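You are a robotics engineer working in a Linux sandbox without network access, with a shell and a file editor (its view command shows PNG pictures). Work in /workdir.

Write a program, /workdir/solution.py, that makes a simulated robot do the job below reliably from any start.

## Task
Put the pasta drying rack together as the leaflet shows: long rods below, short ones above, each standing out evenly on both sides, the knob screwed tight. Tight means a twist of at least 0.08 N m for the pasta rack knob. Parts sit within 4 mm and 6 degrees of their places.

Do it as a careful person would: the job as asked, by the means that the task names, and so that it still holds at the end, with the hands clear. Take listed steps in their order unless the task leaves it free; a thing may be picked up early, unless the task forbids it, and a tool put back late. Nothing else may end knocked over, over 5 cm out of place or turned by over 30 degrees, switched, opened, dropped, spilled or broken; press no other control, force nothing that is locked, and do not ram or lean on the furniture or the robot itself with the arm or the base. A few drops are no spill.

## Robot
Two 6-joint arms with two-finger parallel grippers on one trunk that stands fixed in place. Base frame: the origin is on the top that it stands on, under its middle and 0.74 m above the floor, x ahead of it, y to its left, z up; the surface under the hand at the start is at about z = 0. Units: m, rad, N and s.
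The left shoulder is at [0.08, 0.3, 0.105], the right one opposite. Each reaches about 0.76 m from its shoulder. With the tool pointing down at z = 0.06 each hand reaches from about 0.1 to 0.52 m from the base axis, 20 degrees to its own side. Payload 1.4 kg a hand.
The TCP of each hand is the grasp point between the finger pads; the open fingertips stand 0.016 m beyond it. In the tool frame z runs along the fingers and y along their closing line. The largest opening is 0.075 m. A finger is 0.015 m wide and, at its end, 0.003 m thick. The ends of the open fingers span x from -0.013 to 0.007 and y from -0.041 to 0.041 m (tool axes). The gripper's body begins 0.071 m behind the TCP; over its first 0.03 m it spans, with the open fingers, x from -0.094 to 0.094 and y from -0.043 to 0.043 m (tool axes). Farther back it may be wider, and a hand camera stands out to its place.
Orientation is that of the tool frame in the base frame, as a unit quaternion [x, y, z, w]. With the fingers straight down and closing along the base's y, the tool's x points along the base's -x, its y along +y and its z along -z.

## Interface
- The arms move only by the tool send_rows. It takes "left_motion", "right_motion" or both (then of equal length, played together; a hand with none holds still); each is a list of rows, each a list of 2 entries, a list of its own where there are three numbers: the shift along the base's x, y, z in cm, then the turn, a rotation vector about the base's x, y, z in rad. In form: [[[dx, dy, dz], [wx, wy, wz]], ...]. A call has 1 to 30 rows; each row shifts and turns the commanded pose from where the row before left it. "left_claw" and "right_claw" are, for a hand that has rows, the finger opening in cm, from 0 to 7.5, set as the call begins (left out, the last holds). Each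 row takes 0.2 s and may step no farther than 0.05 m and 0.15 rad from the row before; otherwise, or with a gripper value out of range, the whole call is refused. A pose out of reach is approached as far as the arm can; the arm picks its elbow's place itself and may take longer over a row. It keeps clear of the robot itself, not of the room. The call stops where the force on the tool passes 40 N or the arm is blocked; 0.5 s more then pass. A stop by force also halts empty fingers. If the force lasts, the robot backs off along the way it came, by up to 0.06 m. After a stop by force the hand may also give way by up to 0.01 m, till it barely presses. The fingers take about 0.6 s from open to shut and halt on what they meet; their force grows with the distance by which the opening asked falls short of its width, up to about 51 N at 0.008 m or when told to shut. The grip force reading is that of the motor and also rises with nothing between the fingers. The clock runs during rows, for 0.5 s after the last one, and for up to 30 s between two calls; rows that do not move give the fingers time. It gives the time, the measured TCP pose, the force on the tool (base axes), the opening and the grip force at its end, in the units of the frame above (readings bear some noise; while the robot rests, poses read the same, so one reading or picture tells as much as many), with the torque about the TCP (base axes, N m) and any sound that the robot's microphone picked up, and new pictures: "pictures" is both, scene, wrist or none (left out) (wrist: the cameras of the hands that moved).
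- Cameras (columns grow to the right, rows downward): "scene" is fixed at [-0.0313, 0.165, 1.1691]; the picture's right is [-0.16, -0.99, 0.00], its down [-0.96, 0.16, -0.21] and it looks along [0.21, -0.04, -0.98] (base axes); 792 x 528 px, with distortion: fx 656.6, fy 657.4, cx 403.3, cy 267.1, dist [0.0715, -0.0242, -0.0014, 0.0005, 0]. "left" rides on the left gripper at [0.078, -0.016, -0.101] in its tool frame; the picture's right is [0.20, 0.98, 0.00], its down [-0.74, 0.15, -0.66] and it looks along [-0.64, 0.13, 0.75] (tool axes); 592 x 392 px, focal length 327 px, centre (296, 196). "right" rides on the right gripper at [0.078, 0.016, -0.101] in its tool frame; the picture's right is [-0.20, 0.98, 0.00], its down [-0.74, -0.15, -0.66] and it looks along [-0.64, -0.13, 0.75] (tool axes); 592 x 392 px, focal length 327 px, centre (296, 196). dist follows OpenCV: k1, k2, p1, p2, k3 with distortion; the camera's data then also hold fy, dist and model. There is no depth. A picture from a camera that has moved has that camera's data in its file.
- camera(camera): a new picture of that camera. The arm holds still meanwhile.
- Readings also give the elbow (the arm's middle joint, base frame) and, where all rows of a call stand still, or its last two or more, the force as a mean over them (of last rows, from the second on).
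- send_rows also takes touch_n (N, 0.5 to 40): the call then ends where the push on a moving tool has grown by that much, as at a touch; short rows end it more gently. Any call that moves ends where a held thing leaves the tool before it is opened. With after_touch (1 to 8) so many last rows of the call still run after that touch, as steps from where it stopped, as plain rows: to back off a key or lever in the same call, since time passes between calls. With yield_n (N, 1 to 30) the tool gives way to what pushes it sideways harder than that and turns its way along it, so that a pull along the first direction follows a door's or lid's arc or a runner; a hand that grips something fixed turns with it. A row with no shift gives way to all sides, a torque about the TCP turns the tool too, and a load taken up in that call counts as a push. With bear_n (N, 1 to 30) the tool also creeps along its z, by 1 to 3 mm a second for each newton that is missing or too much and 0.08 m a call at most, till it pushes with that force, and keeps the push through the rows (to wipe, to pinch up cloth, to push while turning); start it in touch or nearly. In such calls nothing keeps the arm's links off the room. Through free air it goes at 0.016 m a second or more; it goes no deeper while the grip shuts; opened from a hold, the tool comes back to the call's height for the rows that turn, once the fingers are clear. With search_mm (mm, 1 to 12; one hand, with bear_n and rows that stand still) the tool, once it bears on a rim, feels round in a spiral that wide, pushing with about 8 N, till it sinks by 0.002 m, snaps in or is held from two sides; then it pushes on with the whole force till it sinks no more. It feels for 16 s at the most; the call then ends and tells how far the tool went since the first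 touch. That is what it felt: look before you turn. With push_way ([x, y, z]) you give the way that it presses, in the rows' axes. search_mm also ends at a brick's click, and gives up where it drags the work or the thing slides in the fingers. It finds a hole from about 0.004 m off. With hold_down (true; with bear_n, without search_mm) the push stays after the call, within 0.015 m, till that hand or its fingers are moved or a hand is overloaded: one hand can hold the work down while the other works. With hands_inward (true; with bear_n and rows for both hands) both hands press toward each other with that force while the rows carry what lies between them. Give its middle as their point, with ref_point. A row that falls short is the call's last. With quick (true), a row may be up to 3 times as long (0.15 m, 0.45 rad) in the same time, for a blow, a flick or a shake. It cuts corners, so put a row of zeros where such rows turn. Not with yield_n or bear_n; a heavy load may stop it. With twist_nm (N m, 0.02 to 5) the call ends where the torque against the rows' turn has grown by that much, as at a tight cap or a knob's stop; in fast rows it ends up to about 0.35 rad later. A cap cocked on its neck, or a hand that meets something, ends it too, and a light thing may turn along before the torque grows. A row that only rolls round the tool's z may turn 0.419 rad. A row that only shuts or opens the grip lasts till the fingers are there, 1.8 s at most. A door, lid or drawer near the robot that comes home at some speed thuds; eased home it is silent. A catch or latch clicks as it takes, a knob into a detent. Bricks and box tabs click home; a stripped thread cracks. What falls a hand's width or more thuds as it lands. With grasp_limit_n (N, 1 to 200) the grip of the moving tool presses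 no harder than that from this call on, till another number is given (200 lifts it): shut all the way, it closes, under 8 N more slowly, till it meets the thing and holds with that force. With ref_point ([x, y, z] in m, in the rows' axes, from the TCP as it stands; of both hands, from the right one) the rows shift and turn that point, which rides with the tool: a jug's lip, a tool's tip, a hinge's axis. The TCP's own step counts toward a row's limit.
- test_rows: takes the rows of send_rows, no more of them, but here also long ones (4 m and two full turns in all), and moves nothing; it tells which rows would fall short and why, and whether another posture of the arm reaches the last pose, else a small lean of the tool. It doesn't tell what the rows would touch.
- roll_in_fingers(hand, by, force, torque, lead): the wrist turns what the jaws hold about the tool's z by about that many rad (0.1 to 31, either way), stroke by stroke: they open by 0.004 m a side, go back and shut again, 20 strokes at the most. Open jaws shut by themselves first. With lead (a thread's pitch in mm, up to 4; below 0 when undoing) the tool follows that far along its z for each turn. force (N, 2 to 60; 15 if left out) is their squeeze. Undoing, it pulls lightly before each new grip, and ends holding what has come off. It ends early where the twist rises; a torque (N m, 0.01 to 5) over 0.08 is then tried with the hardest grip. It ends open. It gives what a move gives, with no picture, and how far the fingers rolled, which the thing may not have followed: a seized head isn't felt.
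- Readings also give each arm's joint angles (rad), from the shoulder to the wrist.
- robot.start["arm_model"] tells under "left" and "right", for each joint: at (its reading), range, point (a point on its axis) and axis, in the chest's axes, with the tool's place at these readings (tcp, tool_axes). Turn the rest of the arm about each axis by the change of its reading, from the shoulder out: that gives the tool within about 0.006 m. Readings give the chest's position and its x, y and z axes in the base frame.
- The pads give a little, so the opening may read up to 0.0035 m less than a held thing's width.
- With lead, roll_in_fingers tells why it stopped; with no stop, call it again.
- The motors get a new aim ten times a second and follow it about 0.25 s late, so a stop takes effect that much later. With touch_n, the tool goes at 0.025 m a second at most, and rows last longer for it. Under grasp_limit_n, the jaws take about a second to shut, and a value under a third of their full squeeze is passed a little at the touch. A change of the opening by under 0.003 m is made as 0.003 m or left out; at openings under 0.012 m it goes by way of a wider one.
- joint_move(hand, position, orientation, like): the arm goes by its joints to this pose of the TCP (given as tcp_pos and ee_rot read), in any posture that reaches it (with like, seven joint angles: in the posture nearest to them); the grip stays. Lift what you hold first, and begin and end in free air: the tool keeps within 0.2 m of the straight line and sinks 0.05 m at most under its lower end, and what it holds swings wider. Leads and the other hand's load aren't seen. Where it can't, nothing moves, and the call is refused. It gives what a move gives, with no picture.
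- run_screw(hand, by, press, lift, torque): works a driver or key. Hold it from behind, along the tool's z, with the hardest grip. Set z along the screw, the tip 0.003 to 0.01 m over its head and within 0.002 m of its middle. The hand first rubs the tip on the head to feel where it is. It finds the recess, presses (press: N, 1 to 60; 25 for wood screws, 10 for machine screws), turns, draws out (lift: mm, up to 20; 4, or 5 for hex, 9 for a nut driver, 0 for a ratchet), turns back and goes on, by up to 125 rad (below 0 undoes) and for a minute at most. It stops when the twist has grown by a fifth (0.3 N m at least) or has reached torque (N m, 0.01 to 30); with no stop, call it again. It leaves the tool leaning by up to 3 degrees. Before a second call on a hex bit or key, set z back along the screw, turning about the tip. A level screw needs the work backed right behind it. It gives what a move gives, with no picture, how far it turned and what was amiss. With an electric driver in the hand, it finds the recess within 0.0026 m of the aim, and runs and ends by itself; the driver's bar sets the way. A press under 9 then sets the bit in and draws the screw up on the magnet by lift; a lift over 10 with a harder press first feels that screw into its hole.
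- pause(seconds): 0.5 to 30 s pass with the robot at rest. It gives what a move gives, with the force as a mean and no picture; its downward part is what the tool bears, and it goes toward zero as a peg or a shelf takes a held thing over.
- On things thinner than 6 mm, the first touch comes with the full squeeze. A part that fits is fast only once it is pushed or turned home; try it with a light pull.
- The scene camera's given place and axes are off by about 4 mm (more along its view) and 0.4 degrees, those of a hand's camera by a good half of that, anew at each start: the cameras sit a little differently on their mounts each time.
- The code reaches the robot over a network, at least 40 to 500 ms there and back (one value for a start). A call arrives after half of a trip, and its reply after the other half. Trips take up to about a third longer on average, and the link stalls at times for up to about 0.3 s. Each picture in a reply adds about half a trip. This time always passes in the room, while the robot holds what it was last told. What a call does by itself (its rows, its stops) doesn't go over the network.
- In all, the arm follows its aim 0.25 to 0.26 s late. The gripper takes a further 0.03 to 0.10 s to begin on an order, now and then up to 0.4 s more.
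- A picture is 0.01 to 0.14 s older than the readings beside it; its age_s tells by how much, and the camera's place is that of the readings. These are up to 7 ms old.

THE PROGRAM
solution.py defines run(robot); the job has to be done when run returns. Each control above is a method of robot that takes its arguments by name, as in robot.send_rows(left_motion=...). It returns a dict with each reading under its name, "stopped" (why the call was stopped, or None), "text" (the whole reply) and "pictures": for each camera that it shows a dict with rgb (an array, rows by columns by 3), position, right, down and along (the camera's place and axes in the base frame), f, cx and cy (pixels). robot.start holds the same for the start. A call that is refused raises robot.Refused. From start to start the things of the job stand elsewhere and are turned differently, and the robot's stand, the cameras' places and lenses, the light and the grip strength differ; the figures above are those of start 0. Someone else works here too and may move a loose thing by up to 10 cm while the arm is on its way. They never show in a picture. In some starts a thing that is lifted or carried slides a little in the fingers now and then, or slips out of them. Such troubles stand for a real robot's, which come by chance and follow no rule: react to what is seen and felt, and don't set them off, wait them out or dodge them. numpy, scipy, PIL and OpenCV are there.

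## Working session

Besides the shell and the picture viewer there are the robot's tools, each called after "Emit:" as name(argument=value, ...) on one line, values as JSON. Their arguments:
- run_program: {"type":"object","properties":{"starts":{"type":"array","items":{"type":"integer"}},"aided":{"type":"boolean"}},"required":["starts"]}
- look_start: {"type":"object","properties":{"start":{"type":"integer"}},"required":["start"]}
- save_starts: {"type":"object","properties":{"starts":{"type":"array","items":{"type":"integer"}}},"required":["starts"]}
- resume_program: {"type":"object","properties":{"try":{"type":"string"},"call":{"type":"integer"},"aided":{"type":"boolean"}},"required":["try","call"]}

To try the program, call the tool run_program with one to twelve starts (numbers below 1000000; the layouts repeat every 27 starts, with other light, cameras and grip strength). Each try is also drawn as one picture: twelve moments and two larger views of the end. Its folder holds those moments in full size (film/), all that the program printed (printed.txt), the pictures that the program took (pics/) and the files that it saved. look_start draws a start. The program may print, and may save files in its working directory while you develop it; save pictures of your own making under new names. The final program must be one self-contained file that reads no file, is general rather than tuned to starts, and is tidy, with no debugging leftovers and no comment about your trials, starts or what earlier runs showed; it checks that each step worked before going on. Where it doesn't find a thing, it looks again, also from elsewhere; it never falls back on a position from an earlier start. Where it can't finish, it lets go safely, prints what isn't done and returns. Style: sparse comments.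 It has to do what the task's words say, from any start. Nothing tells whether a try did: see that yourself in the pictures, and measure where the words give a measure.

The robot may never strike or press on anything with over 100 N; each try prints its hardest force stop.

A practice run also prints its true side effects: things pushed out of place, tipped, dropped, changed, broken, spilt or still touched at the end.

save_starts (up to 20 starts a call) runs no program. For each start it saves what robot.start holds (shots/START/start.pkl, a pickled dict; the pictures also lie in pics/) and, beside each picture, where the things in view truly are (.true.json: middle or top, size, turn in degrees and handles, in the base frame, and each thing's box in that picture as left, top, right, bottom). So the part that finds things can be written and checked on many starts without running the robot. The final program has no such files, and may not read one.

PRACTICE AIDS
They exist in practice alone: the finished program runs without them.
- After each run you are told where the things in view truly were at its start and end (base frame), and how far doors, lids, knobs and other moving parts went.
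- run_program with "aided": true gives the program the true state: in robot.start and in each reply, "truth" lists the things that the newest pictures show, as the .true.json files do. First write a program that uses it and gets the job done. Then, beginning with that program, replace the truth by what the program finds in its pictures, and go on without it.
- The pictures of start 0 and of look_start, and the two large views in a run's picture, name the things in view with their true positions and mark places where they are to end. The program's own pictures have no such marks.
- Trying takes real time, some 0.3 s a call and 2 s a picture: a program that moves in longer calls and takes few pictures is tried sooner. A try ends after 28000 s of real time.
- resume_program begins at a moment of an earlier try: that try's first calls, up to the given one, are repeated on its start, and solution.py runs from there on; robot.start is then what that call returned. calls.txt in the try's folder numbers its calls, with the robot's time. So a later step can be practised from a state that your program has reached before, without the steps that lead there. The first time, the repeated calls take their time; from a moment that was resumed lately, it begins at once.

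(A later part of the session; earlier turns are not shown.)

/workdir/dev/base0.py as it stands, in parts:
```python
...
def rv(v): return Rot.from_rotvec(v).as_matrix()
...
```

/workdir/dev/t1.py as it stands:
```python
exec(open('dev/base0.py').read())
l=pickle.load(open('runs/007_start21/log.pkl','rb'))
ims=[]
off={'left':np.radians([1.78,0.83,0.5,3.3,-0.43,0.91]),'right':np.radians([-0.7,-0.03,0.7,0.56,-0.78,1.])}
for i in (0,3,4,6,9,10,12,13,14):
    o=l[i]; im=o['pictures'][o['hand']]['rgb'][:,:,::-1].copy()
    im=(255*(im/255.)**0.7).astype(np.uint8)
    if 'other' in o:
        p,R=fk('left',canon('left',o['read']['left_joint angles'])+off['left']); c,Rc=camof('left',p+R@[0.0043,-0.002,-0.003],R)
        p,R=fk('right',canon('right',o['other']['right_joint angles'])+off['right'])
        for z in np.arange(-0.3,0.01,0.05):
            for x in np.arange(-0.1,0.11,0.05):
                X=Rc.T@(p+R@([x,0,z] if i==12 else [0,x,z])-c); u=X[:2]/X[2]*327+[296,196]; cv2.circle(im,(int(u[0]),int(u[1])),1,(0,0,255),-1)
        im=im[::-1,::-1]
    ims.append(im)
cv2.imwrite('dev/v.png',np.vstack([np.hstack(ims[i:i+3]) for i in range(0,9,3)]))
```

Emit:
run_program(starts=[21], aided=true)

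```text
start 21: the program ran to its end; ended at 63 s after 39 calls; force stops 0; side effects: none; picture: runs/007_start21/film.png
truly, at the start (base frame, m): pasta rack foot middle [0.299, 0.037, 0.015], turned 127.0 degrees; pasta rack post middle [0.516, -0.254, 0.017], turned -129.0 degrees; long drying rod middle [0.312, 0.36, 0.018], turned -84.0 degrees; long drying rod middle [0.358, 0.365, 0.018], turned -84.0 degrees; long drying rod middle [0.404, 0.37, 0.018], turned -84.0 degrees; long drying rod middle [0.45, 0.375, 0.018], turned -84.0 degrees; short drying rod middle [0.199, -0.221, 0.018], turned -120.0 degrees; short drying rod middle [0.239, -0.244, 0.018], turned -120.0 degrees; short drying rod middle [0.279, -0.267, 0.018], turned -120.0 degrees; pasta rack knob middle [0.377, -0.464, 0.016], turned 132.0 degrees; long rod rest middle [0.381, 0.368, 0.009], turned -84.0 degrees; short rod rest middle [0.239, -0.244, 0.009], turned -120.0 degrees; pasta rack leaflet middle [0.632, 0.355, 0.133], turned -90.0 degrees
truly, at the end (base frame, m): pasta rack foot middle [0.299, 0.037, 0.015], turned 127.0 degrees; pasta rack post middle [0.516, -0.254, 0.017], turned -129.0 degrees; long drying rod middle [0.312, 0.36, 0.018], turned -84.0 degrees; long drying rod middle [0.358, 0.365, 0.018], turned -84.0 degrees; long drying rod middle [0.404, 0.37, 0.018], turned -84.0 degrees; long drying rod middle [0.45, 0.375, 0.018], turned -84.0 degrees; short drying rod middle [0.199, -0.221, 0.018], turned -120.0 degrees; short drying rod middle [0.239, -0.244, 0.018], turned -120.0 degrees; short drying rod middle [0.279, -0.267, 0.018], turned -120.0 degrees; pasta rack knob middle [0.377, -0.464, 0.016], turned 132.0 degrees;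 short rod rest middle [0.239, -0.244, 0.009], turned -120.0 degrees; long rod rest middle [0.381, 0.368, 0.009], turned -84.0 degrees; pasta rack leaflet middle [0.632, 0.355, 0.133], turned -90.0 degrees
 left p [0.2951 0.0432 0.078 ] err mm [-4.9  3.2  3. ] deg [-0.33  0.66  0.56] F [-1.9, 1.8, -0.9] T [-0.04, 0.05, -0.02] w 0.0749
 left p [0.2961 0.0427 0.078 ] err mm [-3.9  2.7  3. ] deg [-0.37  0.55  0.46] F [-1.5, 1.2, -1.6] T [0.03, 0.01, 0.02] w 0.05
 left p [0.2961 0.0424 0.078 ] err mm [-3.9  2.4  3. ] deg [-0.37  0.55  0.46] F [-0.8, 1.8, -0.3] T [0.0, 0.0, 0.05] w 0.0338
 left p [0.2962 0.0422 0.0781] err mm [-3.8  2.2  3.1] deg [-0.37  0.55  0.46] F [-1.0, 2.3, -0.7] T [0.02, 0.04, 0.03] w 0.0119
 left p [0.2977 0.0409 0.0776] err mm [-2.3  0.9  2.6] deg [-0.42  0.45  0.31] F [-1.0, 2.0, -0.2] T [-0.01, 0.04, 0.03] w 0.0
 left p [0.2984 0.0408 0.0777] err mm [-1.6  0.8  2.7] deg [-0.37  0.3   0.31] F [0.7, 0.0, 0.4] T [-0.02, 0.01, 0.0] w 0.0749
 right p [0.2994 0.0292 0.0785] err mm [-0.6 -0.8  3.5] deg [ 0.71 -0.17  0.16] F [-1.1, -2.4, -0.7] T [0.01, 0.0, 0.02] w 0.0749
 right p [0.3001 0.0294 0.0791] err mm [ 0.1 -0.6  4.1] deg [ 0.91 -0.33  0.16] F [-1.7, -2.3, 0.1] T [0.05, -0.02, -0.02] w 0.05
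 right p [0.2998 0.0291 0.0791] err mm [-0.2 -0.9  4.1] deg [ 0.66 -0.33  0.16] F [-1.5, -2.7, -1.3] T [0.04, 0.04, 0.03] w 0.0338
 right p [0.2998 0.0294 0.0791] err mm [-0.2 -0.6  4.1] deg [ 0.66 -0.33  0.16] F [-0.8, -1.9, -0.5] T [0.06, -0.03, -0.03] w 0.0119
 right p [0.3001 0.0293 0.0791] err mm [ 0.1 -0.7  4.1] deg [ 0.76 -0.28  0.16] F [-0.6, -0.6, -0.8] T [0.01, 0.0, -0.02] w 0.0
 right p [0.3    0.0294 0.0789] err mm [-0.  -0.6  3.9] deg [ 0.76 -0.28  0.16] F [-1.7, -1.4, -1.5] T [-0.01, -0.03, -0.02] w 0.0749
```

```bash
cd /workdir; python3 dev/t1.py
```

```text
(no output)
```

View /workdir/dev/v.png

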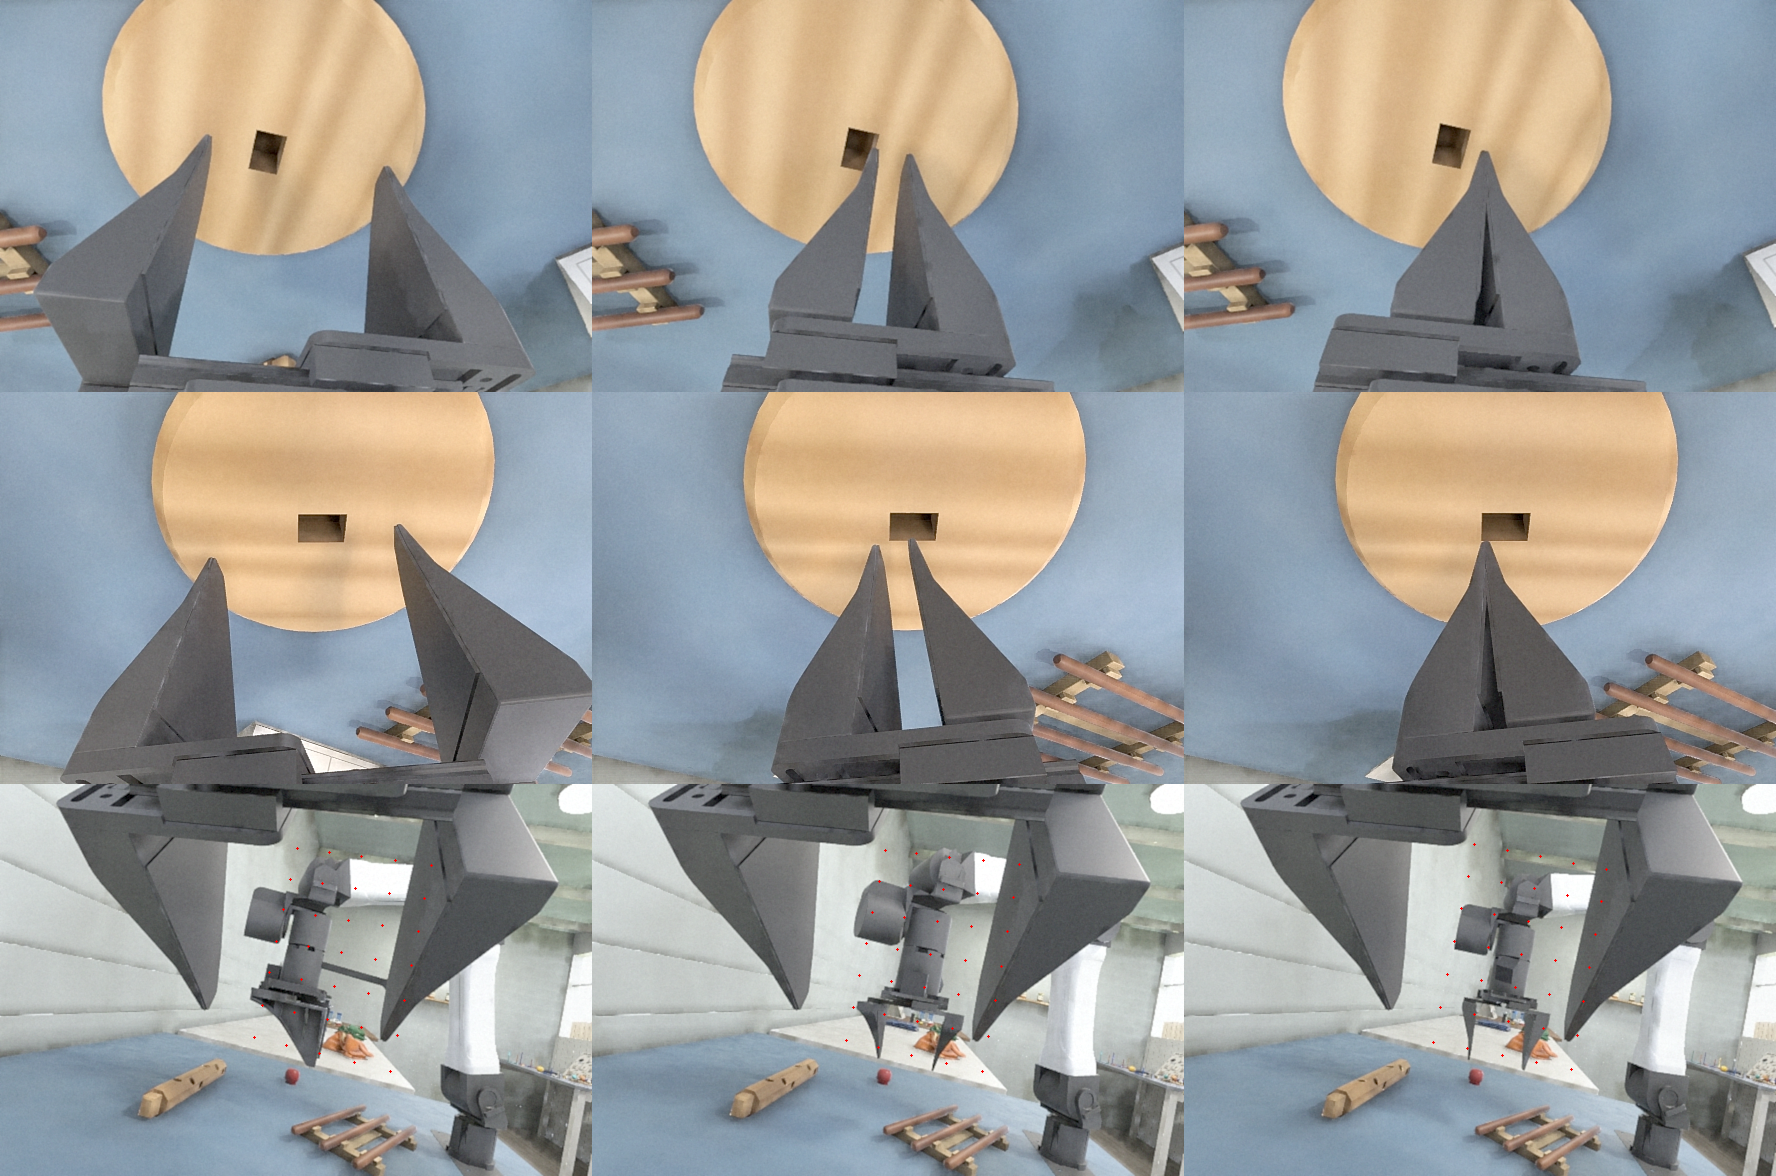

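```bash
cd /workdir; cat > dev/t2.py <<'E'
exec(open('dev/base0.py').read())
from scipy.optimize import least_squares
from scipy import ndimage as ni
l=pickle.load(open('runs/007_start21/log.pkl','rb'))[:12]
MP={'left':np.array([.0781,-.016,-.1008]),'right':np.array([.0781,.016,-.1008])}
MR={'left':rv([-.5997,-.4882,1.3037]),'right':rv([-.515,-.6325,1.6899])}
m0={'left':[.0047,-.0025,0,-.002,-.003,0.001],'right':[.0034,-.0018,.0015,.004,-.009,0.001]}
D=[]
for o in l:
    h=o['hand']; im=cv2.GaussianBlur(o['pictures'][h]['rgb'].astype(np.float32),(0,0),0.7)
    g=(np.ptp(im,axis=2)<np.where(im[...,0]>im[...,2],45,24))&(im.max(2)<150)
    g=ni.binary_opening(g,iterations=1,border_value=1); lab,_=ni.label(g); g=ni.binary_fill_holes(lab==lab[388,300])
    ct=max(cv2.findContours(g.astype(np.uint8),0,1)[0],key=len)[:,0].astype(float)
    ct=ct[(ct[:,1]<300)|((ct[:,1]<335)&(abs(ct[:,0]-296)<150)&(o['read'][h+'_gripper_width']>0.06))]
    D.append((h,o['read'][h+'_gripper_width'],ct[::5],o['pictures'][h]['rgb']))
V0=np.array([[0,0,16],[-5,0,16],[0,3,16],[4,6,-12],[6,0,-55],[-70,0,-66],[7,19,-52],[5,20,-58],[-16,20,-75],[-16,0,-75],[3,0,-5]])*1e-3
PI=[[0,1,2,3,4,5,10],[3,4,5,6,7,8,9]]
def polys(V,m,h,w):
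    out=[]
    for s in (1,-1):
        X=((V+[0,w/2,0])*[1,s,1]-MP[h]-m[:3])@(rv(m[3:])@MR[h]); u=X[:,:2]/X[:,2:]*327+[295.5,195.5]
        for p in PI: out.append(u[p][cv2.convexHull(u[p].astype(np.float32),returnPoints=False)[:,0]])
    return out
def sd(P,c):
    e=np.roll(P,-1,0)-P; n=np.c_[e[:,1],-e[:,0]]/np.linalg.norm(e,axis=1)[:,None]
    return (c@n.T-np.sum(n*P,1)).max(1)
def un(x): return V0+x[12:].reshape(-1,3),{'left':m0['left']+x[:6],'right':m0['right']+x[6:12]}
def f(x):
    V,m=un(x)
    return np.r_[np.concatenate([np.min([sd(P,c) for P in polys(V,m[h],h,w)],0)+0.5 for h,w,c,_ in D]),x[:12]/np.tile([.001,.001,.002,.003,.003,.003],2)*2,x[12:]/np.tile([.005,.001,.005],len(V0))]
s=least_squares(f,np.zeros(12+V0.size),loss='soft_l1',x_scale=1e-3,max_nfev=60,diff_step=None)
s=least_squares(f,s.x,loss='cauchy',x_scale=1e-3,max_nfev=40)
V,m=un(s.x); print((V*1000).round(1).tolist(),{k:(v*1000).round(1) for k,v in m.items()},np.median(abs(s.fun)))
ims=[]
RAIL=np.array([[-14,-32,-66],[-14,20,-66],[-14,-32,-90],[-14,20,-90]])*1e-3
for i in (0,2,4,6,8,9):
    h,w,c,im=D[i]; im=im[:,:,::-1].copy()
    for P in polys(V,m[h],h,w): cv2.polylines(im,[P.round().astype(np.int32)],True,(0,0,255))
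    X=(RAIL+[0,w/2,0]-MP[h]-m[h][:3])@(rv(m[h][3:])@MR[h]); u=X[:,:2]/X[:,2:]*327+[295.5,195.5]; cv2.polylines(im,[u[[0,1,3,2]].astype(np.int32)],True,(0,255,0))
    ims.append(im[100:])
cv2.imwrite('dev/v.png',np.vstack([np.hstack(ims[i:i+3]) for i in range(0,6,3)]))
E
python3 dev/t2.py
```

```text
[[-0.8, 0.0, 15.9], [-19.3, 0.0, 15.6], [61.9, 208.8, -333.8], [3.9, -41.3, -12.0], [5.3, -141.9, -18.2], [4.3, 0.0, -66.0], [-256.7, 1263.3, 1137.2], [5.0, 20.0, -58.0], [-1187.9, 1268.6, 327.4], [-16.0, -25.5, -75.0], [3.0, 0.0, -5.0]] {'left': array([   4.6,   12.4, -349.5,   -2. ,   -0.5,  204. ]), 'right': array([   4.6,   -1.9, -349.3,    6.6,   -0.2, -203.1])} 0.1097989276244076
```

View /workdir/dev/v.png

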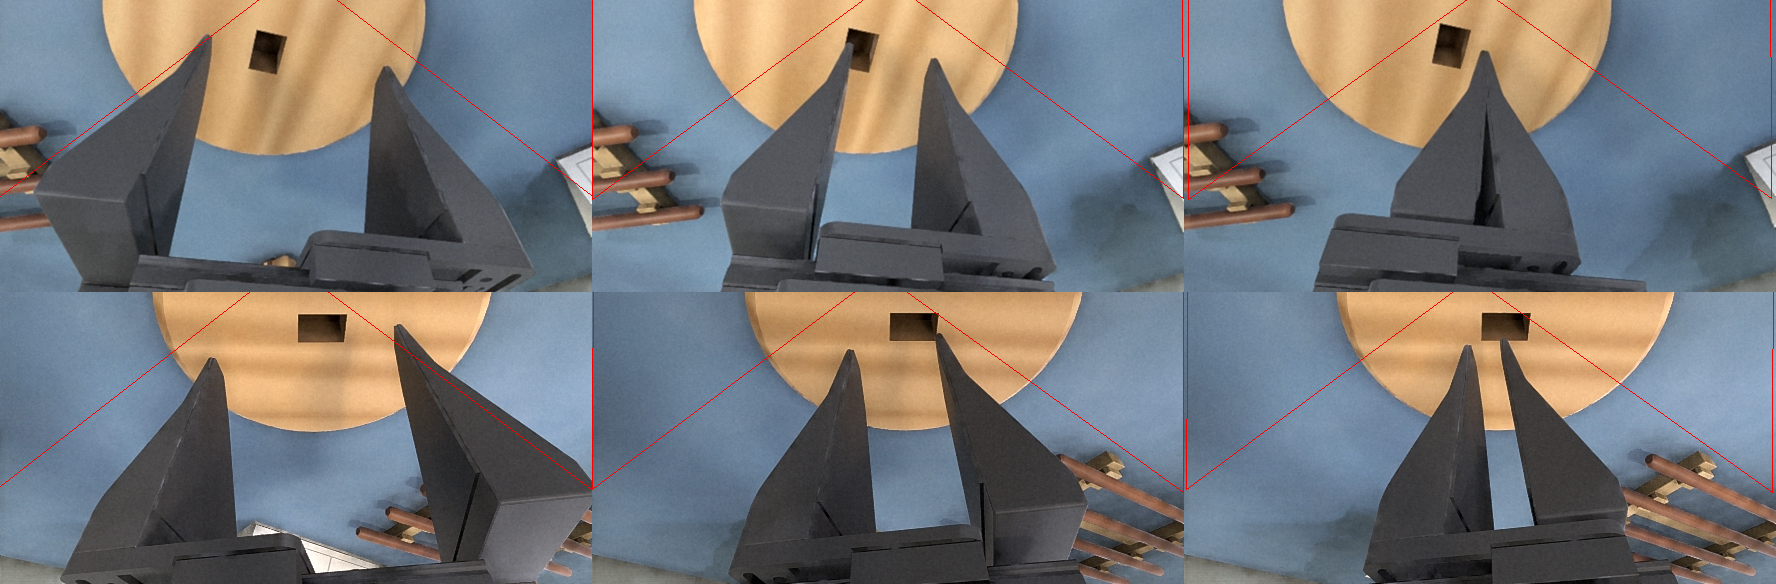

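```bash
cd /workdir; python3 - <<'E'
s=open('dev/t2.py').read()
s=s.replace("return np.r_[np.concatenate([np.min([sd(P,c) for P in polys(V,m[h],h,w)],0)+0.5 for h,w,c,_ in D]),","r=np.concatenate([np.min([sd(P,c) for P in polys(V,m[h],h,w)],0)+0.5 for h,w,c,_ in D]); r=np.sign(r)*np.sqrt(np.log1p((r/SC)**2))\n    return np.r_[r,")
a=s.index("s=least_squares(f,np.zeros"); b=s.index("V,m=un(s.x)")
s=s[:a]+"print([len(d[2]) for d in D]); x=np.zeros(12+V0.size)\nfor SC in (10,4,1.5):\n    s=least_squares(f,x,x_scale=1e-3,max_nfev=30); x=s.x\n"+s[b:]
s=s.replace("    return (c@n.T-","    n*=np.sign(np.sum(n*(P-P.mean(0)),1))[:,None]\n    return (c@n.T-")
s=s.replace("    ims.append(im[100:])","    for p in c: im[int(p[1]),int(p[0])]=(0,255,255)\n    ims.append(im[100:])")
open('dev/t2.py','w').write(s)
E
python3 dev/t2.py
```

```text
[238, 238, 238, 238, 238, 238, 238, 238, 238, 238, 238, 238]
[[0.0, 0.0, 16.0], [54.9, -3.8, 85.9], [79.0, 19.3, -14.9], [1.4, 7.9, -69.1], [38.9, -1.3, -86.5], [-68.9, 0.9, -77.6], [7.6, 19.2, -62.1], [85.0, 30.5, -52.1], [-17.5, 23.8, -90.9], [-16.4, 0.1, -76.0], [3.0, 0.0, -5.0]] {'left': array([ 2.7,  3.9,  2.3, -8.7, -5.2,  2.1]), 'right': array([ 2.9, -4. ,  2.8, 10.1, -7.9, -1.9])} 2.279072539500338
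```

View /workdir/dev/v.png

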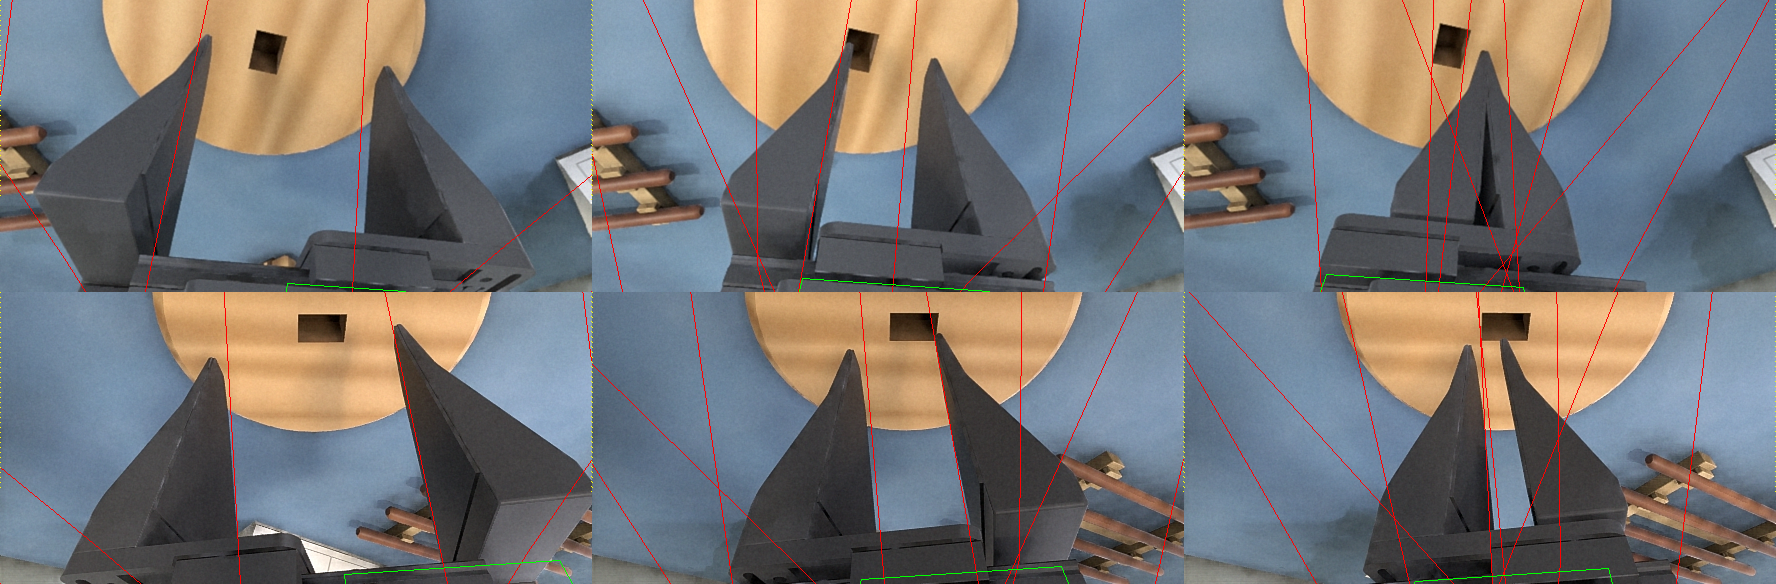

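```bash
cd /workdir; sed -i 's/iterations=1,border_value=1/iterations=1/; s/RAIL=np.array.*/RAIL=np.array([[-14,-34,-60],[-14,20,-60],[-14,-34,-80],[-14,20,-80]])*1e-3/' dev/t2.py; python3 dev/t2.py
```

```text
[208, 223, 133, 139, 64, 209, 172, 146, 193, 176, 127, 169]
[[10.1, 0.2, 17.5], [-8.3, 0.1, 10.8], [6.4, 2.7, 15.1], [8.6, 7.3, -13.7], [2.7, 3.1, -52.6], [-70.6, 2.9, -63.1], [7.0, 19.0, -52.0], [7.7, 27.6, -59.3], [-13.7, 19.5, -62.4], [-16.1, -0.0, -74.4], [4.2, 0.3, -4.3]] {'left': array([ 4.6, -1.6, -1.1,  0.6, -3.2, -0.2]), 'right': array([ 3.3, -3.2,  2.1,  0. , -9.1,  1.1])} 0.4812601408486661
```

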